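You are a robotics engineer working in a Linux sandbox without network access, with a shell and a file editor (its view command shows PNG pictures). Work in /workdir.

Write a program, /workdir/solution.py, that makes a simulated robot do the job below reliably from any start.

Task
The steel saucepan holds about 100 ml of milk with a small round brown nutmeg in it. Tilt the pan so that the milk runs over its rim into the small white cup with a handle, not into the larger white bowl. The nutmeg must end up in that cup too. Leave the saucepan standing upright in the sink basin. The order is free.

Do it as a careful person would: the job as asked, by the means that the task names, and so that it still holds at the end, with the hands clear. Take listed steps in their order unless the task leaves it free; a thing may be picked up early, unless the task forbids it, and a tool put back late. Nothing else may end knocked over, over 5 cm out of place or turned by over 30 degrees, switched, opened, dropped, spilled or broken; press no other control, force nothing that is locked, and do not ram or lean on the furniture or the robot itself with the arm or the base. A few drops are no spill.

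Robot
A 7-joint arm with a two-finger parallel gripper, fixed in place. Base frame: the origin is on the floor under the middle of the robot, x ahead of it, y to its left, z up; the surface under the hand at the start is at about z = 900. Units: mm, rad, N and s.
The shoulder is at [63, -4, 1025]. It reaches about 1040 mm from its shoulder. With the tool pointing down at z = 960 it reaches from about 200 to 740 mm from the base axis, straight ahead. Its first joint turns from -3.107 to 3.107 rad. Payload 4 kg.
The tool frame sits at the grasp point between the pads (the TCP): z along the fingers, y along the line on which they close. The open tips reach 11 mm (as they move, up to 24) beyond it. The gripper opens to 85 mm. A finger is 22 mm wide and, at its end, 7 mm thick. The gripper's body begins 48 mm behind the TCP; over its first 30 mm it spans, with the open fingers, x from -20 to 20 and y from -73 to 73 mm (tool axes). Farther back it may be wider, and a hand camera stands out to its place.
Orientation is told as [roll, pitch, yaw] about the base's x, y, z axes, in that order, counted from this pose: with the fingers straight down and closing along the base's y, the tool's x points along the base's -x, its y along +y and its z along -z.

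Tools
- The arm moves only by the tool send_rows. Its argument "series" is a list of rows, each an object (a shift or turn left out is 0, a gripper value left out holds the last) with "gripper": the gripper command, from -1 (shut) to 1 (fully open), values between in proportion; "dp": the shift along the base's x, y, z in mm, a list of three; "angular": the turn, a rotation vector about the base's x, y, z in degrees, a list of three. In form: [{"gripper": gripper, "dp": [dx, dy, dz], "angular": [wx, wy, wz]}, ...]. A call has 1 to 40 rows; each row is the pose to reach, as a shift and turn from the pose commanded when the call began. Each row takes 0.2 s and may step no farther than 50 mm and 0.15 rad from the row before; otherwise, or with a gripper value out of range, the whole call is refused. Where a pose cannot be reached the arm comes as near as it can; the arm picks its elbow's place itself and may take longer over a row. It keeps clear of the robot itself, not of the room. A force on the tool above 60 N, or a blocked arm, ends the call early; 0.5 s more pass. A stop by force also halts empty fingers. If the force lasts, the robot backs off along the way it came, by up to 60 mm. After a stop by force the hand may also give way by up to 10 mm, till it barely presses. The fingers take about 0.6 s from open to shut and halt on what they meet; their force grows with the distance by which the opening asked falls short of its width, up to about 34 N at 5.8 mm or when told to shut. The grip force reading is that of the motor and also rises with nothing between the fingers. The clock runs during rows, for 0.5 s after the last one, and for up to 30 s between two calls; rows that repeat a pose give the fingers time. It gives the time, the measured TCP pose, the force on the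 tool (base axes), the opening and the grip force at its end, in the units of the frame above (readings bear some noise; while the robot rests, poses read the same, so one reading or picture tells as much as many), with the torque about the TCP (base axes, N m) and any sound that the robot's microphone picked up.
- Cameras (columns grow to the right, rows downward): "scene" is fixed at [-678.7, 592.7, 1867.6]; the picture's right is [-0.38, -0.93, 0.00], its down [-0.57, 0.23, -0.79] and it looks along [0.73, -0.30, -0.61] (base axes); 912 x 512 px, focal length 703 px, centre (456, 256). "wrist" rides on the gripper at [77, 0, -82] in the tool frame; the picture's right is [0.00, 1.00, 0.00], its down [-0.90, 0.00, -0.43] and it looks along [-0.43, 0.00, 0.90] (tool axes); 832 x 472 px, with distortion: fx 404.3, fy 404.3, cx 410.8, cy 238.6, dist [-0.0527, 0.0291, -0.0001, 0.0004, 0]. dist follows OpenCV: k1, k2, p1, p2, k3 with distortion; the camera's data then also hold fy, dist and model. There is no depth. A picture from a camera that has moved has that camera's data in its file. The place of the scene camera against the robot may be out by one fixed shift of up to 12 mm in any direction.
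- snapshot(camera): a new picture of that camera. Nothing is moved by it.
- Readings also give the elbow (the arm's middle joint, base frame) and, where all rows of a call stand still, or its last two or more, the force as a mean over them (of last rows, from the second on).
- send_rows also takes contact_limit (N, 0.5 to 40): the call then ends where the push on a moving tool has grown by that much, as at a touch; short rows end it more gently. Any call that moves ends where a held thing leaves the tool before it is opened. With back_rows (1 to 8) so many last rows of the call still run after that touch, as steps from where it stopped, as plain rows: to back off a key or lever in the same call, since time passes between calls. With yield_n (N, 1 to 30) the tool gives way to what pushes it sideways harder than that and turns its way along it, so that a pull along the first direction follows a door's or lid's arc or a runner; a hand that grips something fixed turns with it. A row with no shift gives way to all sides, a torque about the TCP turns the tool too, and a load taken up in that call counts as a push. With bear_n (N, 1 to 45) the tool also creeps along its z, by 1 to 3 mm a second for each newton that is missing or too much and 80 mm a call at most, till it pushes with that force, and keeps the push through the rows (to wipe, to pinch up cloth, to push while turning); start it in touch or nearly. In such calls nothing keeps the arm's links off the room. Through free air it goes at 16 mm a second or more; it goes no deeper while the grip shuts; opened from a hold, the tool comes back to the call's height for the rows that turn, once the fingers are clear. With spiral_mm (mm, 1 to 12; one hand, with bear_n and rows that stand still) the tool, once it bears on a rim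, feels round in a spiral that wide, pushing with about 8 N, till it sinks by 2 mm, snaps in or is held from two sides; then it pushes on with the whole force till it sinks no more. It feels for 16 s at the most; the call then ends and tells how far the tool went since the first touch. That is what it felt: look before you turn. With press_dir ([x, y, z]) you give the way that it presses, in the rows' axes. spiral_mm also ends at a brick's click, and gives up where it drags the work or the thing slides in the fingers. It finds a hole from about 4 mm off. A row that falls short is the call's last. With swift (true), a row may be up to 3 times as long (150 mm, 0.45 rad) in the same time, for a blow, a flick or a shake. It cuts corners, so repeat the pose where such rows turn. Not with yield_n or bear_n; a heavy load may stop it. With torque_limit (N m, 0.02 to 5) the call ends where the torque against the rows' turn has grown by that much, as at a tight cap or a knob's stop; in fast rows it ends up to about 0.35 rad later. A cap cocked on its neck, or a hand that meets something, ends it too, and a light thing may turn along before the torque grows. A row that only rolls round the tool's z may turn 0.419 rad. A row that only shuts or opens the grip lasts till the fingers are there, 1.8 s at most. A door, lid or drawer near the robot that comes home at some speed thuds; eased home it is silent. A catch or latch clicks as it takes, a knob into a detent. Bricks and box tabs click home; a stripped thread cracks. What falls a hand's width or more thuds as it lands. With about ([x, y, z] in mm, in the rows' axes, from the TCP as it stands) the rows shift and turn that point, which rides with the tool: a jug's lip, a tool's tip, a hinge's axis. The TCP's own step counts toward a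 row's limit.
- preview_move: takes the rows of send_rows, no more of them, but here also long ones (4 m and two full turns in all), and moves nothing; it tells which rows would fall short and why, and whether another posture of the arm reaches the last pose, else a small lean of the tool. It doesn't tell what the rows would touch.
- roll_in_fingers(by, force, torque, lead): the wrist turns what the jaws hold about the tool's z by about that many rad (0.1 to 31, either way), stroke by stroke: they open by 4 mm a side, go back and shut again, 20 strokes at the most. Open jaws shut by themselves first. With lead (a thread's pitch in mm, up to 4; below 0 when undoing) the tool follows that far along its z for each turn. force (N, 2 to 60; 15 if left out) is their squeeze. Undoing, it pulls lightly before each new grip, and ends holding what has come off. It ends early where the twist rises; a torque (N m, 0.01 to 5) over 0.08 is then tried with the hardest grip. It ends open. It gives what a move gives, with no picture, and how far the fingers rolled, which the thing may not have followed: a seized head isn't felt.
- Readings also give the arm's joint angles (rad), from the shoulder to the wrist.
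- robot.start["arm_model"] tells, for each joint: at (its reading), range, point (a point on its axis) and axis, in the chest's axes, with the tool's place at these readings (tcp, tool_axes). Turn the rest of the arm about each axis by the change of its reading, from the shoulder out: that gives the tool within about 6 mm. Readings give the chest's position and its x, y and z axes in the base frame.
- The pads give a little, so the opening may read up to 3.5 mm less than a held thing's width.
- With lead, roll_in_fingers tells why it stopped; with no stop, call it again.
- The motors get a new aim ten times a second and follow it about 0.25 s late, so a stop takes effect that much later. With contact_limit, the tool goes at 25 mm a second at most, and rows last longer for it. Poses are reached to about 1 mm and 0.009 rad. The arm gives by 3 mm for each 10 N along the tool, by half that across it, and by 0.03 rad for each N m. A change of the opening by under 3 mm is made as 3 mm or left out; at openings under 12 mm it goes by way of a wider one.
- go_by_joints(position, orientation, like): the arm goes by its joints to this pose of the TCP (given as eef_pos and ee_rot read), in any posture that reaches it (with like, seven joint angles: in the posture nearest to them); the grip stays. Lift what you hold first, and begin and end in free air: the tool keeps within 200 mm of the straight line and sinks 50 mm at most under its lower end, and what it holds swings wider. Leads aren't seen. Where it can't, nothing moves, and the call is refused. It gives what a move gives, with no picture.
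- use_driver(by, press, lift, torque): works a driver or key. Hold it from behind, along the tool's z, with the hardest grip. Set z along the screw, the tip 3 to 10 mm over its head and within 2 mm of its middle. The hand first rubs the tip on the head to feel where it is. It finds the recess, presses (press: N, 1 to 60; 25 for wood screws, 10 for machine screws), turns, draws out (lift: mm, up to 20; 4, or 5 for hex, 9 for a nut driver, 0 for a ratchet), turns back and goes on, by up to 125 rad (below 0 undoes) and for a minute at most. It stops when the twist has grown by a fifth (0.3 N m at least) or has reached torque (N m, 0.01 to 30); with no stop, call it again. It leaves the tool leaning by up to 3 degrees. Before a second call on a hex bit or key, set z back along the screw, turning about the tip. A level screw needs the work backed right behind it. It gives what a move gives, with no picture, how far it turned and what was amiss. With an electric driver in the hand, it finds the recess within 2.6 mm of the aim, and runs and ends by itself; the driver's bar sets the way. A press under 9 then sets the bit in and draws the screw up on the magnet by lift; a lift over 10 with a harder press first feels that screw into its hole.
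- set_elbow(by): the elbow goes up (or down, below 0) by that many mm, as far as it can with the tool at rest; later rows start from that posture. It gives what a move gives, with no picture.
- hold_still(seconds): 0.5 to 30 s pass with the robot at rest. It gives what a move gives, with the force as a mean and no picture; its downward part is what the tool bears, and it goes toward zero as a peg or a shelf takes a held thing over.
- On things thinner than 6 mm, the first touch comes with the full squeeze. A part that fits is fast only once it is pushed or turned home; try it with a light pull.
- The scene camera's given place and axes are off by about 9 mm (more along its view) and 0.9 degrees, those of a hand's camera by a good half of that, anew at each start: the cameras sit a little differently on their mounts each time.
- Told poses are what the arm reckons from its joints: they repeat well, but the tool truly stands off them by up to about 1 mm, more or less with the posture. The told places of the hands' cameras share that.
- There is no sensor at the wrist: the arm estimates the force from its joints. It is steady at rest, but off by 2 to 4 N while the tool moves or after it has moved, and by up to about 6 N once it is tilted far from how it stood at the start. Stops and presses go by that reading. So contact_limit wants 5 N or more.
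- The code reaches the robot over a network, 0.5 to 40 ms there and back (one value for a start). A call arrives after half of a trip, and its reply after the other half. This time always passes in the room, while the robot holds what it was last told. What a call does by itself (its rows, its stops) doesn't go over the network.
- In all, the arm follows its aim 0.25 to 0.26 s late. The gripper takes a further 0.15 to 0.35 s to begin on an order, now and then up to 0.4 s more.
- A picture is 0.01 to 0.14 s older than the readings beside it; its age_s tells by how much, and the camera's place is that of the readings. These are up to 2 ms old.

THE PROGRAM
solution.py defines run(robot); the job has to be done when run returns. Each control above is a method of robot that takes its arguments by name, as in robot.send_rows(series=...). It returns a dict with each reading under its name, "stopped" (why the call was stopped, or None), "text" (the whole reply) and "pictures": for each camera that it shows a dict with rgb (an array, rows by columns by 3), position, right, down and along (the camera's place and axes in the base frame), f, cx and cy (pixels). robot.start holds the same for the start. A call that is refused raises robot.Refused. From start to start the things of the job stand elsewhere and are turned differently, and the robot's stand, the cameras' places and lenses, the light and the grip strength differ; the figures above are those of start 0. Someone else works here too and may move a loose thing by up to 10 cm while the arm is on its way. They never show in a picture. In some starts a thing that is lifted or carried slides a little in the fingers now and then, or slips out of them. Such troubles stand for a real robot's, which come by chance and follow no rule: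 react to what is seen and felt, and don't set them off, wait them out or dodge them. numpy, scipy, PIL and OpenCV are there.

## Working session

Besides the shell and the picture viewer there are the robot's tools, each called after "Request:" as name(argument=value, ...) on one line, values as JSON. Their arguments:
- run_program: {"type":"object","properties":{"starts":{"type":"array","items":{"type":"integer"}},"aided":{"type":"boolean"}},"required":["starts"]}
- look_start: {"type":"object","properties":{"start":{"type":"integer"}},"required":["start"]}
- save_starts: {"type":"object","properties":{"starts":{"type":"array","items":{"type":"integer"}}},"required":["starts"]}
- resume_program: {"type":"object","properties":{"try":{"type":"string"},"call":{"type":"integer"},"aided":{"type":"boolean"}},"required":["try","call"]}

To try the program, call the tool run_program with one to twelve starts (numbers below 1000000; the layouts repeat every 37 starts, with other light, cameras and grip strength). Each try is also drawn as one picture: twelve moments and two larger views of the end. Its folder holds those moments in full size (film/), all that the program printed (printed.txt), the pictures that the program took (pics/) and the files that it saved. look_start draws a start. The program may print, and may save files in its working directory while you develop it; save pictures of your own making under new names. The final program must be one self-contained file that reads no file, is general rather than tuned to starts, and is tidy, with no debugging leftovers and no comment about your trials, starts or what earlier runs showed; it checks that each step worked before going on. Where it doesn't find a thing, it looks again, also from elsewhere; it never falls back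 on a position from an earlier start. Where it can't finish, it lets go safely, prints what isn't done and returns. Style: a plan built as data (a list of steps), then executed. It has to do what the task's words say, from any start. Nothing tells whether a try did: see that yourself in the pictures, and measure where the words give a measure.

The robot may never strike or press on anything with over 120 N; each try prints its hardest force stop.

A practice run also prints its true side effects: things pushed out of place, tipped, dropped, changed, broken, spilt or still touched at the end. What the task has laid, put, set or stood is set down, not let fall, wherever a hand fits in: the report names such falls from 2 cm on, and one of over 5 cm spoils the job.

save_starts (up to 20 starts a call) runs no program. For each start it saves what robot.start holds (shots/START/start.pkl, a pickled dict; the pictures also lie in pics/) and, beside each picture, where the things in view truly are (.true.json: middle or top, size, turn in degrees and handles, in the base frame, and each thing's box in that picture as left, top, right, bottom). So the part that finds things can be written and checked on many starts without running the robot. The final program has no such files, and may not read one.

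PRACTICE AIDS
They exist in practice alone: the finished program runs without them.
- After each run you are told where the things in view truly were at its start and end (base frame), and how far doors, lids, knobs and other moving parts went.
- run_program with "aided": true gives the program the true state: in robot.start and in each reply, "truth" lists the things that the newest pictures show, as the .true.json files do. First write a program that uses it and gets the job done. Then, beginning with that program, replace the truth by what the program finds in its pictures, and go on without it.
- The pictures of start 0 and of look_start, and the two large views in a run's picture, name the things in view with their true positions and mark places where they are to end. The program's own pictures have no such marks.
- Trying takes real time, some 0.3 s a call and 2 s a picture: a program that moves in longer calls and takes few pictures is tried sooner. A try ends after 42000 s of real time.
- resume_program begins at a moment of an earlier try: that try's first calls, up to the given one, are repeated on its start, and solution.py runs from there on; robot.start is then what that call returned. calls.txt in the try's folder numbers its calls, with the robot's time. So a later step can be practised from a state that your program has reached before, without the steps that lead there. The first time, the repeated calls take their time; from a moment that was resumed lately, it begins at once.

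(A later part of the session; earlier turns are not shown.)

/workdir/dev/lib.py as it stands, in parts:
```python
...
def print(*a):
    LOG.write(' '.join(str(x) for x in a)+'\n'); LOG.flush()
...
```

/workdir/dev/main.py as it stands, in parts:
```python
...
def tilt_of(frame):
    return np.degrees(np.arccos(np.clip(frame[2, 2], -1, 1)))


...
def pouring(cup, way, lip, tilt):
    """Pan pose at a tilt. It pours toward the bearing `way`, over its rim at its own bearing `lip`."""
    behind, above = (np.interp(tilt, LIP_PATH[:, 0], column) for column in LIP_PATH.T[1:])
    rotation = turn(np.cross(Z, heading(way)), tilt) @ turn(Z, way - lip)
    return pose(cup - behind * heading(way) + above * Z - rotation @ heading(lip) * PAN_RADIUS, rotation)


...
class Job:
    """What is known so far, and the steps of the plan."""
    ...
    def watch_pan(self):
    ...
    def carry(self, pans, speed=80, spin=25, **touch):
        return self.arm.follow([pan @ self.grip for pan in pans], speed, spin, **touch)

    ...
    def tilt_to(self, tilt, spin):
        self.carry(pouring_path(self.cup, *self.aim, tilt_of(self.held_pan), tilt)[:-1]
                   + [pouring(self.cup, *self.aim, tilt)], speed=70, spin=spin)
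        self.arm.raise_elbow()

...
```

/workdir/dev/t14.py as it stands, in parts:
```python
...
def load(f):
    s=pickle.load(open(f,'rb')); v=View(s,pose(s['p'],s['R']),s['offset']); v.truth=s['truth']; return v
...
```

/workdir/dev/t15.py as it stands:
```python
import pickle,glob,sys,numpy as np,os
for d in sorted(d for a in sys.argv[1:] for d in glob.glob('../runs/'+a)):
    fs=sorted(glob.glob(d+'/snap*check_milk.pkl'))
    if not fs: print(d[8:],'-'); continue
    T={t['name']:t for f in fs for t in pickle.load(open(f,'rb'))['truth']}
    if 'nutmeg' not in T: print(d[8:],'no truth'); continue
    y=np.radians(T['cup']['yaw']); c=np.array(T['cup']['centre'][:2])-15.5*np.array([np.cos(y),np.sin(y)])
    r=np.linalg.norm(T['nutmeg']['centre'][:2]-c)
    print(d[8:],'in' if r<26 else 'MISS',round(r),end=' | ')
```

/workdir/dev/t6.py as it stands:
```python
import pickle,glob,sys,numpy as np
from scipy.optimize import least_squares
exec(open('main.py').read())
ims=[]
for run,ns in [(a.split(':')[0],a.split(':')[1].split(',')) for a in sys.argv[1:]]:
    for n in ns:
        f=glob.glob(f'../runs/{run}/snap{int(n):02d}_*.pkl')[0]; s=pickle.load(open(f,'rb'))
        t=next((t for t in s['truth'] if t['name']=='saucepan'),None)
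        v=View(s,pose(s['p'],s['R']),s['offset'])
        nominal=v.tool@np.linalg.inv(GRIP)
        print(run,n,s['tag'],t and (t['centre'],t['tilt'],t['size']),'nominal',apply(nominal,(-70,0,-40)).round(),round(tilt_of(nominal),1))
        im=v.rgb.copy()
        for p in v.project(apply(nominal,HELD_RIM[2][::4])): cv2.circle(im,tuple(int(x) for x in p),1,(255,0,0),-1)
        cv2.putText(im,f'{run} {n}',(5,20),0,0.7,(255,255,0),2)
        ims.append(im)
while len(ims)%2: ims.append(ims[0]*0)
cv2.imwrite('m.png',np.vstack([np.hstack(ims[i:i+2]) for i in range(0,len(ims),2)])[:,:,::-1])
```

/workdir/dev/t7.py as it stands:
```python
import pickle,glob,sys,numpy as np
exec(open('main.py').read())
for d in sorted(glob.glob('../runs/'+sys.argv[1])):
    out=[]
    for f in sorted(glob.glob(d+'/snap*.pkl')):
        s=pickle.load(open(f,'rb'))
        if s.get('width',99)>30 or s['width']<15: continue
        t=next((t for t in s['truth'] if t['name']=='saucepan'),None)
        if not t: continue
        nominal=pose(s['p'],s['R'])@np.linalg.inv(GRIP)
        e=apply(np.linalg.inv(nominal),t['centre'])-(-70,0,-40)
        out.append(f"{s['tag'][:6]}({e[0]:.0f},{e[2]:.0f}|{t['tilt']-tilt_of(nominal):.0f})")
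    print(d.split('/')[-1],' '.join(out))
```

Request:
run_program(starts=[7,11,30,33,13,9,14,17], aided=true)

```text
start 7: the program ran to its end; ended at 197 s after 118 calls; force stops 0; side effects: none; picture: runs/018_start7/film.png
truly, at the start (base frame, mm): saucepan middle [350.0, 130.0, 940.0], turned 180.0 degrees; cup middle [438.0, -52.0, 935.0], turned 80.0 degrees; sink bowl inside top [490.0, 490.0, 732.0], turned -90.0 degrees; nutmeg middle [421.0, 130.0, 913.0], turned -90.0 degrees; soap dispenser pump middle [590.0, -10.0, 1058.0], slid to -0.0 (shut 0.0, open 13.0); bowl middle [550.0, -271.0, 949.0], turned -90.0 degrees; glass middle [535.0, -370.0, 964.0], turned -90.0 degrees; soap dispenser middle [590.0, -20.0, 968.0], turned -90.0 degrees; glass middle [535.0, -455.0, 964.0], turned -90.0 degrees; draining tray middle [610.0, -355.0, 917.0], turned -90.0 degrees; glass middle [665.0, -370.0, 964.0], turned -90.0 degrees
truly, at the end (base frame, mm): saucepan middle [472.0, 488.0, 772.0], turned -109.0 degrees; cup middle [438.0, -52.0, 935.0], turned 80.0 degrees; sink bowl inside top [490.0, 490.0, 732.0], turned -90.0 degrees; soap dispenser pump middle [590.0, -10.0, 1058.0], slid to -0.0 (shut 0.0, open 13.0); soap dispenser middle [590.0, -20.0, 969.0], turned -90.0 degrees; lid middle [650.0, 90.0, 984.0], turned -90.0 degrees; honey jar middle [650.0, 90.0, 944.0], turned -90.0 degrees; sponge middle [650.0, 200.0, 916.0]; bowl middle [550.0, -271.0, 949.0], turned -90.0 degrees
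truly, parts that move: soap dispenser pump slides from 0 (shut) to 13 (open) mm: -0 at the start, -0 to -0 on the way, -0 at the end; tap spout turns from 0 (shut) to 60 (open) degrees: 0 at the start, 0 to 0 on the way, 0 at the end; tap lever turns from 0 (shut) to 40 (open) degrees: 0 at the start, 0 to 0 on the way, 0 at the end; hob power key slides from 0 (shut) to 2 (open) mm: -0 at the start, -0 to -0 on the way, -0 at the end; hob minus key slides from 0 (shut) to 2 (open) mm: -0 at the start, -0 to -0 on the way, -0 at the end
Done: the milk and the nutmeg are poured, and the pan stands in the sink.

start 11: the program ran to its end; ended at 193 s after 118 calls; force stops 0; side effects: none; picture: runs/018_start11/film.png
truly, at the start (base frame, mm): saucepan middle [350.0, 180.0, 940.0], turned -180.0 degrees; cup middle [425.0, 31.0, 935.0], turned 80.0 degrees; sink bowl inside top [490.0, 540.0, 732.0], turned -90.0 degrees; nutmeg middle [421.0, 180.0, 913.0], turned -90.0 degrees; soap dispenser pump middle [590.0, 40.0, 1058.0], slid to -0.0 (shut 0.0, open 13.0); lid middle [650.0, 140.0, 984.0], turned -90.0 degrees; soap dispenser middle [590.0, 30.0, 968.0], turned -90.0 degrees; honey jar middle [650.0, 140.0, 944.0], turned -90.0 degrees; sponge middle [650.0, 250.0, 916.0]; tap spout middle [647.0, 540.0, 1174.0], turned to 0.0 degrees (shut 0.0, open 60.0)
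truly, at the end (base frame, mm): saucepan middle [472.0, 540.0, 772.0], turned -109.0 degrees; cup middle [425.0, 31.0, 935.0], turned 80.0 degrees; soap dispenser pump middle [590.0, 40.0, 1058.0], slid to -0.0 (shut 0.0, open 13.0); soap dispenser middle [590.0, 30.0, 969.0], turned -90.0 degrees; lid middle [650.0, 140.0, 984.0], turned -90.0 degrees; honey jar middle [650.0, 140.0, 944.0], turned -90.0 degrees; sponge middle [650.0, 250.0, 916.0]; cutlery drawer middle [423.0, -34.0, 767.0], slid to 0.0 (shut 0.0, open 343.0); bowl middle [550.0, -221.0, 949.0], turned -90.0 degrees
truly, parts that move: soap dispenser pump slides from 0 (shut) to 13 (open) mm: -0 at the start, -0 to -0 on the way, -0 at the end; tap spout turns from 0 (shut) to 60 (open) degrees: 0 at the start, 0 to 0 on the way, 0 at the end; cutlery drawer slides from 0 (shut) to 343 (open) mm: 0 at the start, 0 to 0 on the way, 0 at the end; tap lever turns from 0 (shut) to 40 (open) degrees: 0 at the start, 0 to 0 on the way, 0 at the end; hob plus key slides from 0 (shut) to 2 (open) mm: -0 at the start, -0 to -0 on the way, -0 at the end; hob power key slides from 0 (shut) to 2 (open) mm: -0 at the start, -0 to -0 on the way, -0 at the end; hob minus key slides from 0 (shut) to 2 (open) mm: -0 at the start, -0 to -0 on the way, -0 at the end; second drawer slides from 0 (shut) to 343 (open) mm: 0 at the start, 0 to 0 on the way, 0 at the end
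Done: the milk and the nutmeg are poured, and the pan stands in the sink.

start 30: the program ran to its end; ended at 191 s after 115 calls; force stops 0; side effects: none; picture: runs/018_start30/film.png
truly, at the start (base frame, mm): saucepan middle [350.0, 230.0, 940.0], turned 180.0 degrees; cup middle [447.0, 65.0, 935.0], turned 94.0 degrees; sink bowl inside top [490.0, 590.0, 732.0], turned -90.0 degrees; nutmeg middle [422.0, 230.0, 913.0], turned -90.0 degrees; soap dispenser pump middle [590.0, 90.0, 1058.0], slid to -0.0 (shut 0.0, open 13.0); lid middle [650.0, 190.0, 984.0], turned -90.0 degrees; soap dispenser middle [590.0, 80.0, 968.0], turned -90.0 degrees; honey jar middle [650.0, 190.0, 944.0], turned -90.0 degrees; sponge middle [650.0, 300.0, 916.0]; tap spout middle [647.0, 590.0, 1174.0], turned to 0.0 degrees (shut 0.0, open 60.0)
truly, at the end (base frame, mm): saucepan middle [470.0, 585.0, 772.0], turned -110.0 degrees; cup middle [447.0, 65.0, 935.0], turned 94.0 degrees; sink bowl inside top [490.0, 590.0, 732.0], turned -90.0 degrees; soap dispenser pump middle [590.0, 90.0, 1058.0], slid to -0.0 (shut 0.0, open 13.0); soap dispenser middle [590.0, 80.0, 968.0], turned -90.0 degrees; lid middle [650.0, 190.0, 984.0], turned -90.0 degrees; honey jar middle [650.0, 190.0, 944.0], turned -90.0 degrees; sponge middle [650.0, 300.0, 916.0]; bowl middle [550.0, -171.0, 949.0], turned -90.0 degrees
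truly, parts that move: soap dispenser pump slides from 0 (shut) to 13 (open) mm: -0 at the start, -0 to -0 on the way, -0 at the end; tap spout turns from 0 (shut) to 60 (open) degrees: 0 at the start, 0 to 0 on the way, 0 at the end; hob power key slides from 0 (shut) to 2 (open) mm: -0 at the start, -0 to -0 on the way, -0 at the end; hob minus key slides from 0 (shut) to 2 (open) mm: -0 at the start, -0 to -0 on the way, -0 at the end; hob plus key slides from 0 (shut) to 2 (open) mm: -0 at the start, -0 to -0 on the way, -0 at the end
Done: the milk and the nutmeg are poured, and the pan stands in the sink.

start 33: the program ran to its end; ended at 209 s after 125 calls; force stops 0; side effects: none; picture: runs/018_start33/film.png
truly, at the start (base frame, mm): saucepan middle [300.0, 180.0, 940.0], turned 180.0 degrees; cup middle [325.0, -42.0, 935.0], turned 81.0 degrees; sink bowl inside top [440.0, 540.0, 732.0], turned -90.0 degrees; nutmeg middle [372.0, 180.0, 913.0], turned -90.0 degrees; soap dispenser pump middle [540.0, 40.0, 1058.0], slid to -0.0 (shut 0.0, open 13.0); lid middle [600.0, 140.0, 984.0], turned -90.0 degrees; pink cloth middle [202.0, 579.0, 908.0], its own corners [[172.0, 760.0, 903.0], [175.0, 402.0, 903.0], [175.0, 401.0, 909.0], [174.0, 754.0, 909.0]], 60% lying open; sponge middle [600.0, 250.0, 916.0]; soap dispenser middle [540.0, 30.0, 968.0], turned -90.0 degrees; tap spout middle [597.0, 540.0, 1174.0], turned to 0.0 degrees (shut 0.0, open 60.0); honey jar middle [600.0, 140.0, 944.0], turned -90.0 degrees
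truly, at the end (base frame, mm): saucepan middle [420.0, 539.0, 772.0], turned -109.0 degrees; cup middle [325.0, -42.0, 935.0], turned 81.0 degrees; sink bowl inside top [440.0, 540.0, 732.0], turned -90.0 degrees; soap dispenser pump middle [540.0, 40.0, 1058.0], slid to -0.0 (shut 0.0, open 13.0); soap dispenser middle [540.0, 30.0, 968.0], turned -90.0 degrees; lid middle [600.0, 140.0, 984.0], turned -90.0 degrees; honey jar middle [600.0, 140.0, 944.0], turned -90.0 degrees; bowl middle [500.0, -221.0, 949.0], turned -90.0 degrees; sponge middle [600.0, 250.0, 916.0]
truly, parts that move: soap dispenser pump slides from 0 (shut) to 13 (open) mm: -0 at the start, -0 to -0 on the way, -0 at the end; tap spout turns from 0 (shut) to 60 (open) degrees: 0 at the start, 0 to 0 on the way, 0 at the end; hob power key slides from 0 (shut) to 2 (open) mm: -0 at the start, -0 to -0 on the way, -0 at the end; tap lever turns from 0 (shut) to 40 (open) degrees: 0 at the start, 0 to 0 on the way, 0 at the end; hob minus key slides from 0 (shut) to 2 (open) mm: -0 at the start, -0 to -0 on the way, -0 at the end
Done: the milk and the nutmeg are poured, and the pan stands in the sink.

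start 13: the program ran to its end; ended at 400 s after 284 calls; force stops 0; side effects: saucepan tipped; spilled 104 ml or g; something was spilt; picture: runs/018_start13/film.png
truly, at the start (base frame, mm): saucepan middle [350.0, 180.0, 940.0], turned -180.0 degrees; cup middle [441.0, -15.0, 935.0], turned 53.0 degrees; sink bowl inside top [490.0, 540.0, 732.0], turned -90.0 degrees; nutmeg middle [421.0, 180.0, 913.0], turned -90.0 degrees; pink cloth middle [252.0, 579.0, 908.0], its own corners [[222.0, 760.0, 903.0], [225.0, 402.0, 903.0], [225.0, 401.0, 909.0], [224.0, 754.0, 909.0]], 60% lying open
truly, at the end (base frame, mm): saucepan middle [357.0, 155.0, 948.0], turned -180.0 degrees; cup middle [441.0, -15.0, 935.0], turned 53.0 degrees; sink bowl inside top [490.0, 540.0, 732.0], turned -90.0 degrees; glass middle [535.0, -320.0, 964.0], turned -90.0 degrees; bowl middle [550.0, -221.0, 949.0], turned -90.0 degrees; glass middle [535.0, -405.0, 964.0], turned -90.0 degrees; hob power key middle [180.0, -414.0, 906.0], slid to -0.0 (shut 0.0, open 2.0); hob minus key middle [152.0, -443.0, 906.0], slid to -0.0 (shut 0.0, open 2.0); draining tray middle [610.0, -305.0, 917.0], turned -90.0 degrees; hob plus key middle [125.0, -472.0, 906.0], slid to -0.0 (shut 0.0, open 2.0); soap dispenser pump middle [590.0, 40.0, 1058.0], slid to -0.0 (shut 0.0, open 13.0)
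truly, parts that move: soap dispenser pump slides from 0 (shut) to 13 (open) mm: -0 at the start, -0 to -0 on the way, -0 at the end; tap spout turns from 0 (shut) to 60 (open) degrees: 0 at the start, 0 to 0 on the way, 0 at the end; tap lever turns from 0 (shut) to 40 (open) degrees: 0 at the start, 0 to 0 on the way, 0 at the end; hob power key slides from 0 (shut) to 2 (open) mm: -0 at the start, -0 to -0 on the way, -0 at the end; hob minus key slides from 0 (shut) to 2 (open) mm: -0 at the start, -0 to -0 on the way, -0 at the end; hob plus key slides from 0 (shut) to 2 (open) mm: -0 at the start, -0 to -0 on the way, -0 at the end
Could not bring the lip over the cup: the rim of the held pan is not seen.
Could not find the pan: no upright pan is seen on the counter.
Could not find the pan: no upright pan is seen on the counter.
Could not find the pan: no upright pan is seen on the counter.
Could not find the pan: no upright pan is seen on the counter.
Could not find the pan: no upright pan is seen on the counter.
Could not find the pan: no upright pan is seen on the counter.
Could not find the pan: no upright pan is seen on the counter.
Not done: find the pan, find the cup, look round the cup, map the things near the cup, grip the pan, lift the pan, check the place of the cup, bring the lip over the cup, pour the milk, pour the nutmeg, stand the pan in the sink, see the pan upright and empty, see the milk in the cup, make sure of the nutmeg

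start 9: the program ran to its end; ended at 237 s after 149 calls; force stops 0; side effects: none; picture: runs/018_start9/film.png
truly, at the start (base frame, mm): saucepan middle [300.0, 180.0, 940.0], turned 180.0 degrees; cup middle [424.0, -10.0, 935.0], turned -100.0 degrees; sink bowl inside top [440.0, 540.0, 732.0], turned -90.0 degrees; nutmeg middle [372.0, 180.0, 913.0], turned -90.0 degrees; soap dispenser pump middle [540.0, 40.0, 1058.0], slid to -0.0 (shut 0.0, open 13.0); pink cloth middle [202.0, 579.0, 908.0], its own corners [[172.0, 760.0, 903.0], [175.0, 402.0, 903.0], [175.0, 401.0, 909.0], [174.0, 754.0, 909.0]], 60% lying open; lid middle [600.0, 140.0, 984.0], turned -90.0 degrees; tap spout middle [597.0, 540.0, 1174.0], turned to 0.0 degrees (shut 0.0, open 60.0); sponge middle [600.0, 250.0, 916.0]; soap dispenser middle [540.0, 30.0, 968.0], turned -90.0 degrees; honey jar middle [600.0, 140.0, 944.0], turned -90.0 degrees
truly, at the end (base frame, mm): saucepan middle [423.0, 537.0, 772.0], turned -110.0 degrees; cup middle [424.0, -10.0, 935.0], turned -100.0 degrees; sink bowl inside top [440.0, 540.0, 732.0], turned -90.0 degrees; soap dispenser pump middle [540.0, 40.0, 1058.0], slid to -0.0 (shut 0.0, open 13.0); soap dispenser middle [540.0, 30.0, 968.0], turned -90.0 degrees; lid middle [600.0, 140.0, 984.0], turned -90.0 degrees; honey jar middle [600.0, 140.0, 944.0], turned -90.0 degrees; sponge middle [600.0, 250.0, 916.0]; bowl middle [500.0, -221.0, 949.0], turned -90.0 degrees
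truly, parts that move: soap dispenser pump slides from 0 (shut) to 13 (open) mm: -0 at the start, -0 to -0 on the way, -0 at the end; tap spout turns from 0 (shut) to 60 (open) degrees: 0 at the start, 0 to 0 on the way, 0 at the end; tap lever turns from 0 (shut) to 40 (open) degrees: 0 at the start, 0 to 0 on the way, 0 at the end; hob power key slides from 0 (shut) to 2 (open) mm: -0 at the start, -0 to -0 on the way, -0 at the end; hob minus key slides from 0 (shut) to 2 (open) mm: -0 at the start, -0 to -0 on the way, -0 at the end
Could not stand the pan in the sink: the pan has slid far in the fingers.
Done: the milk and the nutmeg are poured, and the pan stands in the sink.

start 14: the program ran to its end; ended at 198 s after 118 calls; force stops 0; side effects: none; picture: runs/018_start14/film.png
truly, at the start (base frame, mm): saucepan middle [400.0, 130.0, 940.0], turned 180.0 degrees; cup middle [369.0, -28.0, 935.0], turned -138.0 degrees; sink bowl inside top [540.0, 490.0, 732.0], turned -90.0 degrees; nutmeg middle [471.0, 130.0, 913.0], turned -90.0 degrees; soap dispenser pump middle [640.0, -10.0, 1058.0], slid to -0.0 (shut 0.0, open 13.0); soap dispenser middle [640.0, -20.0, 968.0], turned -90.0 degrees; lid middle [700.0, 90.0, 984.0], turned -90.0 degrees; honey jar middle [700.0, 90.0, 944.0], turned -90.0 degrees; bowl middle [600.0, -271.0, 949.0], turned -90.0 degrees
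truly, at the end (base frame, mm): saucepan middle [525.0, 488.0, 772.0], turned -108.0 degrees; cup middle [369.0, -28.0, 935.0], turned -138.0 degrees; sink bowl inside top [540.0, 490.0, 732.0], turned -90.0 degrees; soap dispenser pump middle [640.0, -10.0, 1058.0], slid to -0.0 (shut 0.0, open 13.0); soap dispenser middle [640.0, -20.0, 968.0], turned -90.0 degrees; lid middle [700.0, 90.0, 984.0], turned -90.0 degrees; honey jar middle [700.0, 90.0, 944.0], turned -90.0 degrees
truly, parts that move: soap dispenser pump slides from 0 (shut) to 13 (open) mm: -0 at the start, -0 to -0 on the way, -0 at the end; tap spout turns from 0 (shut) to 60 (open) degrees: 0 at the start, 0 to 0 on the way, 0 at the end; hob power key slides from 0 (shut) to 2 (open) mm: -0 at the start, -0 to -0 on the way, -0 at the end; hob minus key slides from 0 (shut) to 2 (open) mm: -0 at the start, -0 to -0 on the way, -0 at the end; hob plus key slides from 0 (shut) to 2 (open) mm: -0 at the start, -0 to -0 on the way, -0 at the end
Done: the milk and the nutmeg are poured, and the pan stands in the sink.

start 17: the program ran to its end; ended at 286 s after 184 calls; force stops 0; side effects: none; picture: runs/018_start17/film.png
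truly, at the start (base frame, mm): saucepan middle [350.0, 180.0, 940.0], turned -180.0 degrees; cup middle [357.0, -19.0, 935.0], turned -77.0 degrees; sink bowl inside top [490.0, 540.0, 732.0], turned -90.0 degrees; nutmeg middle [421.0, 180.0, 913.0], turned -90.0 degrees; bowl middle [550.0, -221.0, 949.0], turned -90.0 degrees; soap dispenser pump middle [590.0, 40.0, 1058.0], slid to -0.0 (shut 0.0, open 13.0); glass middle [535.0, -320.0, 964.0], turned -90.0 degrees; soap dispenser middle [590.0, 30.0, 968.0], turned -90.0 degrees; glass middle [535.0, -405.0, 964.0], turned -90.0 degrees; draining tray middle [610.0, -305.0, 917.0], turned -90.0 degrees; glass middle [665.0, -320.0, 964.0], turned -90.0 degrees
truly, at the end (base frame, mm): saucepan middle [472.0, 541.0, 772.0], turned -109.0 degrees; cup middle [357.0, -19.0, 935.0], turned -77.0 degrees; sink bowl inside top [490.0, 540.0, 732.0], turned -90.0 degrees; soap dispenser pump middle [590.0, 40.0, 1058.0], slid to -0.0 (shut 0.0, open 13.0); soap dispenser middle [590.0, 30.0, 968.0], turned -90.0 degrees; lid middle [650.0, 140.0, 984.0], turned -90.0 degrees; honey jar middle [650.0, 140.0, 944.0], turned -90.0 degrees; sponge middle [650.0, 250.0, 916.0]
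truly, parts that move: soap dispenser pump slides from 0 (shut) to 13 (open) mm: -0 at the start, -0 to -0 on the way, -0 at the end; tap spout turns from 0 (shut) to 60 (open) degrees: 0 at the start, 0 to 0 on the way, 0 at the end; tap lever turns from 0 (shut) to 40 (open) degrees: 0 at the start, 0 to 0 on the way, 0 at the end; hob power key slides from 0 (shut) to 2 (open) mm: -0 at the start, -0 to -0 on the way, -0 at the end; hob minus key slides from 0 (shut) to 2 (open) mm: -0 at the start, -0 to -0 on the way, -0 at the end
Could not lift the pan: the pan slipped out of the fingers.
Done: the milk and the nutmeg are poured, and the pan stands in the sink.
```

```bash
cd /workdir/dev
python t15.py '018*'; echo; python t7.py '018_start1[37]' | cut -c1-500;  python t7.py '018_start9' | cut -c1-700; grep -A34 "STEP grip_pan" ../runs/018_start13/log.txt | sed 's/ q \[.*el \[[^]]*\]//' | cut -c1-200
```

```text
018_start11 in 12 | 018_start13 -
018_start14 in 2 | 018_start17 in 13 | 018_start30 in 9 | 018_start33 in 7 | 018_start7 in 9 | 018_start9 in 8 | 
018_start13 grip_p(-0,0|-0) lift_p(-0,0|-0) lift_p(-1,0|1) check_(0,1|-0) aim_pa(-1,1|-0) aim_pa(-1,0|0)
018_start17 grip_p(-0,-0|-0) lift_p(-1,-3|4) grip_p(0,-0|-0) lift_p(-1,-0|-0) lift_p(-0,-1|-0) check_(-0,-0|1) aim_pa(-1,-3|1) aim_pa(-1,-2|3) aim_pa(0,-5|6) aim_pa(1,-6|7) pour_m(1,-6|6) pour_n(1,-5|6) pour_n(1,-6|6) pour_n(1,-6|6) pour_n(1,-6|6) pour_n(1,-5|6) pour_n(5,-4|2) pour_n(5,-4|2) pour_n(5,-5|2) pour_n(4,-3|-2) stand_(4,-4|-1) stand_(2,-7|4)
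018_start9 grip_p(1,-0|-0) lift_p(1,-0|0) lift_p(0,0|-0) check_(0,-0|-0) aim_pa(0,0|0) aim_pa(0,-0|-0) aim_pa(1,-3|4) aim_pa(1,-3|5) pour_m(1,-2|4) pour_n(1,-3|4) pour_n(1,-2|4) pour_n(1,-3|4) pour_n(1,-3|4) pour_n(1,-2|4) pour_n(1,-2|4) pour_n(11,-7|-3) stand_(12,-6|-3) grip_p(-0,-0|-0) lift_p(1,-1|-0) lift_p(0,-0|0) stand_(0,-0|0) stand_(-0,0|-0)
STEP grip_pan 95.9 cpu 0.57 offset [0.3, -2.0, 4.2] cuperr [0.9, -2.2]
  st 97.9 rows6 [339.8, 178.2, 980.9] [-0.002, 0.347, -3.136] F [-1.2, -0.3, -3.7] w 21.7 
 look 28 None
SLIDE lift_pan [0.2, 0.0, 0.7, 0.4, -0.1, 0.0] 0.71
  st 99.8 rows4 [339.8, 177.5, 1002.5] [-0.003, 0.357, -3.137] F [0.4, 0.6, -3.3] w 21.7 
 look 29 None
SLIDE lift_pan [0.2, 0.1, 0.7, 0.7, -0.2, 0.1] 0.7
STEP lift_pan 99.8 cpu 1.05 offset [0.3, -2.0, 4.2] cuperr [0.9, -2.2]
ROUTE via [447.0, 146.0, 1022.0] 10 to [471.0, 113.0, 1022.0] 20 [105.0, 216.0, 135.0, 27.0, 125.0] 0.06
  st 102.9 rows9 [392.6, 83.8, 1001.8] [0.007, 0.37, -2.803] F [0.1, 1.2, -3.9] w 21.7 
 look 30 None
SLIDE check_cup [0.1, 0.1, 1.1, 0.9, 0.2, 0.3] 0.7
LOC check_cup cup [432.9, -24.3, 971.0] [0.7] ok
STEP check_cup 102.9 cpu 0.88 offset [0.3, -2.0, 4.2] cuperr [1.1, 0.4]
POUR [-101.0, -60.0] [73.0, 121.0, 34.0, 50.0, 33.0] 1.0
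ROUTE via [466.0, 155.0, 1011.0] -10 to [460.0, 119.0, 999.0] -41 [108.0, 190.0, 143.0, 23.0, 102.0] 0.32
  st 108.7 rows15 [395.5, 173.2, 979.4] [-0.002, 0.354, 2.44] F [-1.3, 2.5, -3.8] w 21.7 
 look 31 None
SLIDE aim_pan [0.9, -0.3, 2.0, 1.8, 0.5, -0.2] 0.66
  st 113.0 rows16 [392.8, 159.2, 1036.9] [-0.581, -0.009, 2.32] F [0.1, 1.2, -3.3] w 21.7 
 look 32 None
SLIDE aim_pan [1.2, -0.5, 3.1, 2.0, 0.5, -0.1] 0.71
  st 116.4 rows12 [377.3, 70.6, 1089.2] [-0.794, -0.166, 2.34] F [0.0, 0.2, -2.5] w 14.1 
 look 33 None
SLIDE aim_pan None None
 look 34 None
SLIDE aim_pan None None
TROUBLE aim_pan the rim of the held pan is not seen
  st 123.2 rows20 [395.6, 177.4, 981.0] [-0.019, 0.4, 2.433] F [0.4, -0.6, 4.5] w 14.1 
ROUTE via [441.0, 150.0, 1013.0] -20 to [424.0, 178.0, 1022.0] 0 [112.0, 188.0, 158.0, 31.0, 105.0] 0.04
  st 126.1 rows11 [339.0, 175.1, 994.8] [0.038, 0.372, -3.128] F [-1.7, 0.9, -1.9] w 14.1 
  st 127.4 rows4 [339.2, 177.8, 980.3] [0.005, 0.4, -3.131] F [-1.7, 1.1, 2.5] w 14.1 
  st 130.1 rows21 [338.4, 178.3, 964.1] [0.005, 0.391, -3.129] F [-1.0, 0.8, 0.3] w 14.1 stopped in row 11: the force on the tool changed by as much as was asked; the commanded pose now lies on the ro
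  st 132.1 rows2 [338.7, 177.9, 963.8] [0.005, 0.376, -3.13] F [-1.3, 1.9, 2.1] w 55.3 
  st 134.0 rows7 [320.3, 178.3, 1011.0] [0.005, 0.377, -3.13] F [0.7, 0.2, 1.3] w 55.3 
```

View /workdir/runs/018_start13/film.png

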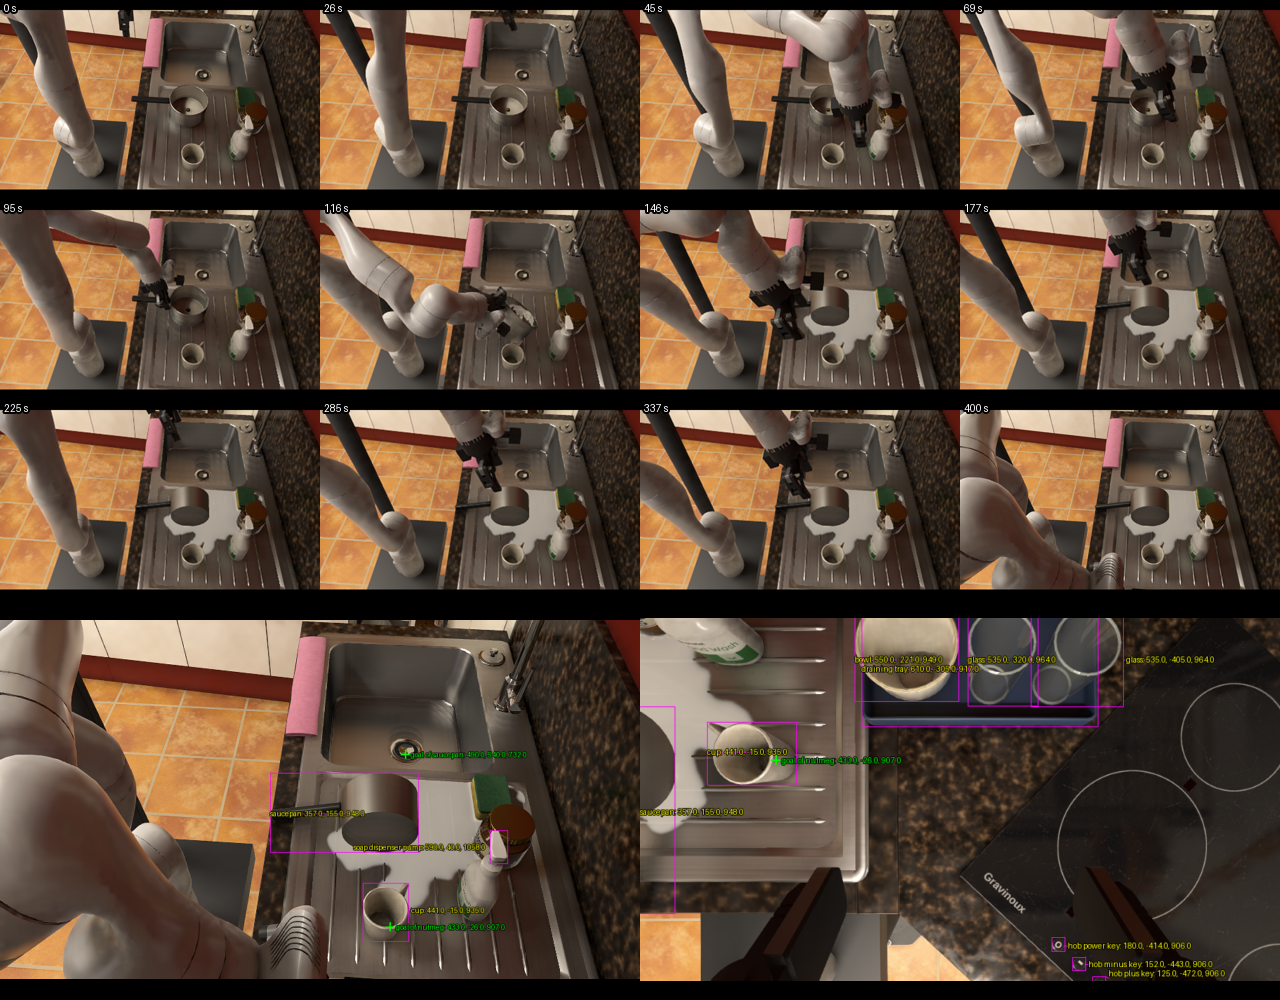

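```bash
cd /workdir/dev; for d in ../runs/01[2-8]*; do [ -f $d/log.txt ] && awk -v d=$(basename $d) '/^POUR/{p=$2 $3; on=1; mw=0} on&&/^  st/{for(i=1;i<=NF;i++) if($i=="w"){w=$(i+1)}; if(w>mw&&w<30)mw=w} /STEP pour_nutmeg|TROUBLE/{if(on){print d,p,"maxw",mw,$1}; on=0}' $d/log.txt; done | sort -t, -k2 -n | awk '{printf "%s | ", $0} NR%3==0{print ""}'; echo; grep -n -B1 -A3 "113.0\|116.4" ../runs/018_start13/calls.txt | cut -c1-200; python t6.py 018_start13:32,33; python - <<'E'
import pickle,glob
for n in (32,33):
    s=pickle.load(open(glob.glob(f'/workdir/runs/018_start13/snap{n}_*')[0],'rb'))
    print([t for t in s['truth'] if t['name'] in ('saucepan','cup')])
E
```

```text
012_start8 [-85.0,-60.0] maxw 21.6 STEP | 013_start8 [-85.0,-60.0] maxw 21.6 STEP | 016_start6 [-71.0,-60.0] maxw 21.4 STEP | 
018_start11 [-96.0,-60.0] maxw 21.6 STEP | 018_start13 [-101.0,-60.0] maxw 21.7 TROUBLE | 018_start7 [-106.0,-60.0] maxw 21.6 STEP | 
012_start45 [-90.0,-45.0] maxw 21.4 STEP | 012_start5 [-97.0,-45.0] maxw 21.7 STEP | 015_start6 [-100.0,-45.0] maxw 21.4 STEP | 
018_start14 [-110.0,-45.0] maxw 21.6 STEP | 018_start30 [-91.0,-45.0] maxw 21.6 STEP | 013_start56 [-86.0,-30.0] maxw 21.7 STEP | 
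013_start66 [-85.0,-30.0] maxw 21.6 STEP | 016_start19 [-85.0,-30.0] maxw 21.6 STEP | 017_start5 [-101.0,-30.0] maxw 22.0 TROUBLE | 
012_start29 [-81.0,-15.0] maxw 21.7 STEP | 012_start34 [-95.0,-15.0] maxw 21.7 STEP | 012_start66 [-80.0,-15.0] maxw 21.6 TROUBLE | 
012_start66 [-81.0,-15.0] maxw 21.6 TROUBLE | 013_start19 [-90.0,-15.0] maxw 21.6 STEP | 013_start34 [-95.0,-15.0] maxw 21.7 STEP | 
013_start41 [-96.0,-15.0] maxw 21.6 STEP | 015_start34 [-95.0,-15.0] maxw 21.7 STEP | 015_start71 [-95.0,-15.0] maxw 21.6 STEP | 
016_start2 [-110.0,-15.0] maxw 21.6 STEP | 018_start9 [-91.0,-15.0] maxw 21.6 STEP | 015_start27 [-111.0,0.0] maxw 21.6 STEP | 
017_start16 [-95.0,0.0] maxw 21.5 STEP | 017_start27 [-110.0,0.0] maxw 21.6 STEP | 018_start17 [-95.0,0.0] maxw 21.6 STEP | 
012_start2 [-85.0,15.0] maxw 21.6 STEP | 012_start38 [-95.0,15.0] maxw 21.6 STEP | 015_start1 [-95.0,15.0] maxw 21.6 STEP | 
015_start26 [-95.0,15.0] maxw 21.7 STEP | 018_start33 [-95.0,15.0] maxw 21.4 STEP | 
75-75 108.7 s snapshot
76:76 113.0 s send_rows
77:77 113.0 s snapshot
78:78 116.4 s send_rows
79:79 116.4 s snapshot
80-80 117.5 s snapshot
81-81 123.2 s send_rows
82-82 126.1 s send_rows
018_start13 32 aim_pan ([406.0, 165.0, 1017.0], 39, [280.0, 140.0, 80.0]) nominal [ 406.  164. 1016.] 38.5
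018_start13 33 aim_pan ([379.0, 72.0, 1052.0], 45, [280.0, 140.0, 80.0]) nominal [ 392.   81. 1071.] 53.6
[{'name': 'saucepan', 'centre': [406.0, 165.0, 1017.0], 'size': [280.0, 140.0, 80.0], 'yaw': 144.0, 'tilt': 39, 'foot_top_z': [906.0, 1128.0]}, {'name': 'cup', 'centre': [441.0, -15.0, 935.0], 'size': [100.0, 68.0, 71.0], 'yaw': 53.0, 'tilt': 0, 'foot_top_z': [900.0, 971.0]}]
[{'name': 'saucepan', 'centre': [379.0, 72.0, 1052.0], 'size': [280.0, 140.0, 80.0], 'yaw': -173.0, 'tilt': 45, 'foot_top_z': [913.0, 1191.0]}, {'name': 'cup', 'centre': [441.0, -15.0, 935.0], 'size': [100.0, 68.0, 71.0], 'yaw': 53.0, 'tilt': 0, 'foot_top_z': [900.0, 971.0]}]
```

View /workdir/dev/m.png

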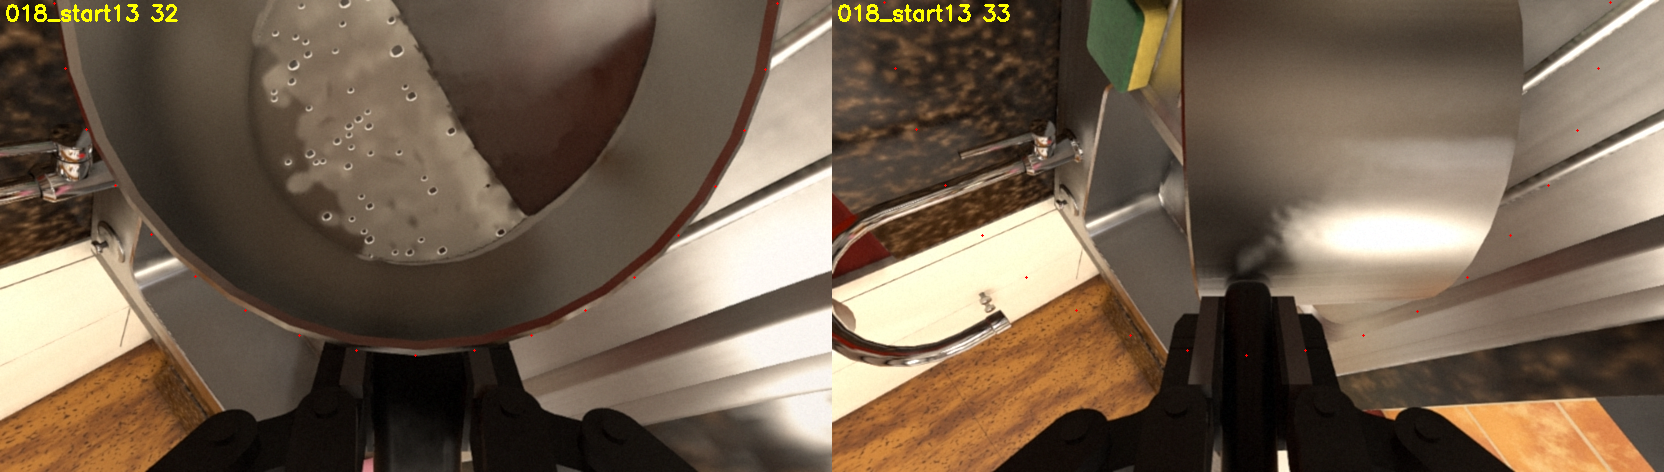

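```bash
cd /workdir/dev; cat > e6.py <<'E'

def run(robot):
    job = Job(robot); arm = job.arm
    arm.opening, arm.holding = -1.0, True
    job.cup, job.aim = np.array([432.8, -25.6, 971.0]), (-101.0, -60.0)
    job.slide = np.array([1.2, -0.5, 3.1, 2.0, 0.5, -0.1])
    def say(tag):
        s = arm.state; print(tag, s['time'], 'w', s['gripper_width'], 'grip', s['grasp_force'], 'tilt', round(tilt_of(job.held_pan)), s['ft_force'], s['wrist_torque'])
    say('start')
    for tilt in (43, 46, 49, 52, 55, 60, 70, 80, 92):
        job.tilt_to(tilt, spin=8); say(tilt)
        if arm.state['gripper_width'] < 18: break
E
cat main.py e6.py > ../solution.py
```

```text
(no output)
```

Request:
resume_program(try="018_start13", call=77, aided=true)

```text
start 13: the program ran to its end; ended at 120 s after 5 calls; force stops 0; side effects: saucepan tipped; saucepan is still touched; something was spilt; picture: runs/019_start13/film.png
truly, at the start (base frame, mm): saucepan middle [350.0, 180.0, 940.0], turned -180.0 degrees; cup middle [441.0, -15.0, 935.0], turned 53.0 degrees; sink bowl inside top [490.0, 540.0, 732.0], turned -90.0 degrees; nutmeg middle [421.0, 180.0, 913.0], turned -90.0 degrees; pink cloth middle [252.0, 579.0, 908.0], its own corners [[222.0, 760.0, 903.0], [225.0, 402.0, 903.0], [225.0, 401.0, 909.0], [224.0, 754.0, 909.0]], 60% lying open
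truly, at the end (base frame, mm): saucepan middle [380.0, 76.0, 1050.0], turned -173.0 degrees; cup middle [448.0, -16.0, 935.0], turned 46.0 degrees; sink bowl inside top [490.0, 540.0, 732.0], turned -90.0 degrees; soap dispenser pump middle [590.0, 40.0, 1058.0], slid to -0.0 (shut 0.0, open 13.0); soap dispenser middle [590.0, 30.0, 968.0], turned -90.0 degrees; lid middle [650.0, 140.0, 984.0], turned -90.0 degrees; honey jar middle [650.0, 140.0, 944.0], turned -90.0 degrees; sponge middle [650.0, 250.0, 916.0]
truly, parts that move: soap dispenser pump slides from 0 (shut) to 13 (open) mm: -0 at the start, -0 to -0 on the way, -0 at the end; cutlery drawer slides from 0 (shut) to 343 (open) mm: 0 at the start, 0 to 0 on the way, 0 at the end; tap spout turns from 0 (shut) to 60 (open) degrees: 0 at the start, 0 to 0 on the way, 0 at the end; tap lever turns from 0 (shut) to 40 (open) degrees: 0 at the start, 0 to 0 on the way, 0 at the end; second drawer slides from 0 (shut) to 343 (open) mm: 0 at the start, 0 to 0 on the way, 0 at the end
start 113.0 w 21.7 grip 31.2 tilt 40 [0.1, 1.2, -3.3] [-0.28, 0.39, -0.05]
43 114.5 w 21.7 grip 30.6 tilt 43 [-2.1, 1.6, -3.4] [-0.29, 0.3, -0.28]
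46 116.0 w 21.7 grip 31.3 tilt 46 [-1.3, 0.5, -3.0] [-0.2, 0.29, -0.12]
49 117.5 w 21.7 grip 30.9 tilt 49 [-0.4, 0.6, -4.4] [-0.12, 0.43, -0.03]
52 119.0 w 21.7 grip 30.4 tilt 52 [1.7, 1.4, -3.8] [-0.15, 0.51, -0.25]
55 120.5 w 14.1 grip 30.9 tilt 55 [1.6, 0.8, -4.3] [-0.23, 0.42, -0.04]
```

```bash
cd /workdir/dev
cat > e6.py <<'E'

def run(robot):
    job = Job(robot); arm = job.arm
    arm.opening, arm.holding = -1.0, True
    job.cup, job.aim = np.array([432.8, -25.6, 971.0]) + SHIFT, (-101.0, -60.0)
    job.slide = np.array([1.2, -0.5, 3.1, 2.0, 0.5, -0.1])
    def say(tag):
        s = arm.state; print(tag, s['time'], 'w', s['gripper_width'], 'slide', job.slide.round(1))
    if LIP != -60:
        job.tilt_to(0, spin=15)
        job.aim = (-101.0, LIP); job.carry([pouring(job.cup, *job.aim, 0)])
    for tilt in TILTS:
        job.tilt_to(tilt, spin=8)
        if arm.state['gripper_width'] < 18: say(tilt); break
        job.watch_pan(); say(tilt)
E
(cat main.py e6.py; echo "SHIFT, LIP, TILTS = np.array([0,0,25.]), -60, (40,50,55,60,70,80,92)") > ../solution.py
```

```text
(no output)
```

Request:
resume_program(try="018_start13", call=77)

```text
start 13: the program crashed; ended at 119 s after 5 calls; force stops 0; side effects: saucepan tipped; spilled 104 ml or g; saucepan is still touched; nutmeg is still touched; saucepan was dropped, not set down; something was spilt; picture: runs/020_start13/film.png
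truly, at the start (base frame, mm): saucepan middle [350.0, 180.0, 940.0], turned -180.0 degrees; cup middle [441.0, -15.0, 935.0], turned 53.0 degrees; sink bowl inside top [490.0, 540.0, 732.0], turned -90.0 degrees; nutmeg middle [421.0, 180.0, 913.0], turned -90.0 degrees; pink cloth middle [252.0, 579.0, 908.0], its own corners [[222.0, 760.0, 903.0], [225.0, 402.0, 903.0], [225.0, 401.0, 909.0], [224.0, 754.0, 909.0]], 60% lying open
truly, at the end (base frame, mm): saucepan middle [208.0, 123.0, 898.0], turned 32.0 degrees; cup middle [441.0, -15.0, 935.0], turned 53.0 degrees; sink bowl inside top [490.0, 540.0, 732.0], turned -90.0 degrees; soap dispenser pump middle [590.0, 40.0, 1058.0], slid to -0.0 (shut 0.0, open 13.0); soap dispenser middle [590.0, 30.0, 968.0], turned -90.0 degrees; lid middle [650.0, 140.0, 984.0], turned -90.0 degrees; honey jar middle [650.0, 140.0, 944.0], turned -90.0 degrees; sponge middle [650.0, 250.0, 916.0]
truly, parts that move: soap dispenser pump slides from 0 (shut) to 13 (open) mm: -0 at the start, -0 to -0 on the way, -0 at the end
40 114.3 w 21.7 slide [-1.6 -1.7  1.8 -1.6 -1.   0. ]
Traceback (most recent call last):
  File "solution.py", line 926, in run
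    job.watch_pan(); say(tilt)
    ~~~~~~~~~~~~~^^
  File "solution.py", line 625, in watch_pan
    raise Trouble('the rim of the held pan is not seen')
<run_path>.Trouble: the rim of the held pan is not seen
```

```bash
cd /workdir/dev; sed -i 's/        job.watch_pan(); say(tilt)/        try: job.watch_pan()\n        except Trouble: print("not seen"); say(tilt); break\n        say(tilt)/' e6.py; (cat main.py e6.py; echo "SHIFT, LIP, TILTS = np.array([0,0,0.]), -30, (20,40,47,52,55,60,70,80,92,105,121)") > ../solution.py; cat ../runs/020_start13/calls.txt | tail -7
```

```text
76 113.0 s send_rows
77 113.0 s snapshot
78 114.3 s send_rows
79 114.3 s snapshot
80 117.8 s send_rows
81 117.8 s snapshot
82 119.0 s snapshot
```

Request:
resume_program(try="018_start13", call=77)

```text
start 13: the program ran to its end; ended at 133 s after 11 calls; force stops 0; side effects: saucepan tipped; spilled 56 ml or g; saucepan is still touched; something was spilt; picture: runs/021_start13/film.png
truly, at the start (base frame, mm): saucepan middle [350.0, 180.0, 940.0], turned -180.0 degrees; cup middle [441.0, -15.0, 935.0], turned 53.0 degrees; sink bowl inside top [490.0, 540.0, 732.0], turned -90.0 degrees; nutmeg middle [421.0, 180.0, 913.0], turned -90.0 degrees; pink cloth middle [252.0, 579.0, 908.0], its own corners [[222.0, 760.0, 903.0], [225.0, 402.0, 903.0], [225.0, 401.0, 909.0], [224.0, 754.0, 909.0]], 60% lying open
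truly, at the end (base frame, mm): saucepan middle [418.0, 122.0, 1071.0], turned 166.0 degrees; cup middle [441.0, -15.0, 935.0], turned 53.0 degrees; sink bowl inside top [490.0, 540.0, 732.0], turned -90.0 degrees; soap dispenser pump middle [590.0, 40.0, 1058.0], slid to -0.0 (shut 0.0, open 13.0); soap dispenser middle [590.0, 30.0, 968.0], turned -90.0 degrees; lid middle [650.0, 140.0, 984.0], turned -90.0 degrees; honey jar middle [650.0, 140.0, 944.0], turned -90.0 degrees; sponge middle [650.0, 250.0, 916.0]
truly, parts that move: soap dispenser pump slides from 0 (shut) to 13 (open) mm: -0 at the start, -0 to -0 on the way, -0 at the end; tap lever turns from 0 (shut) to 40 (open) degrees: 0 at the start, 0 to 0 on the way, 0 at the end; tap spout turns from 0 (shut) to 60 (open) degrees: 0 at the start, 0 to 0 on the way, 0 at the end
20 122.6 w 21.7 slide [-0.9 -2.2  1.9 -1.2 -0.3  0. ]
40 127.2 w 21.7 slide [-0.6 -1.8  2.6 -1.4 -0.2 -0.5]
47 129.8 w 21.7 slide [-0.7 -1.8  3.  -0.9 -0.  -0.6]
not seen
52 132.2 w 25.6 slide [-0.7 -1.8  3.  -0.9 -0.  -0.6]
```

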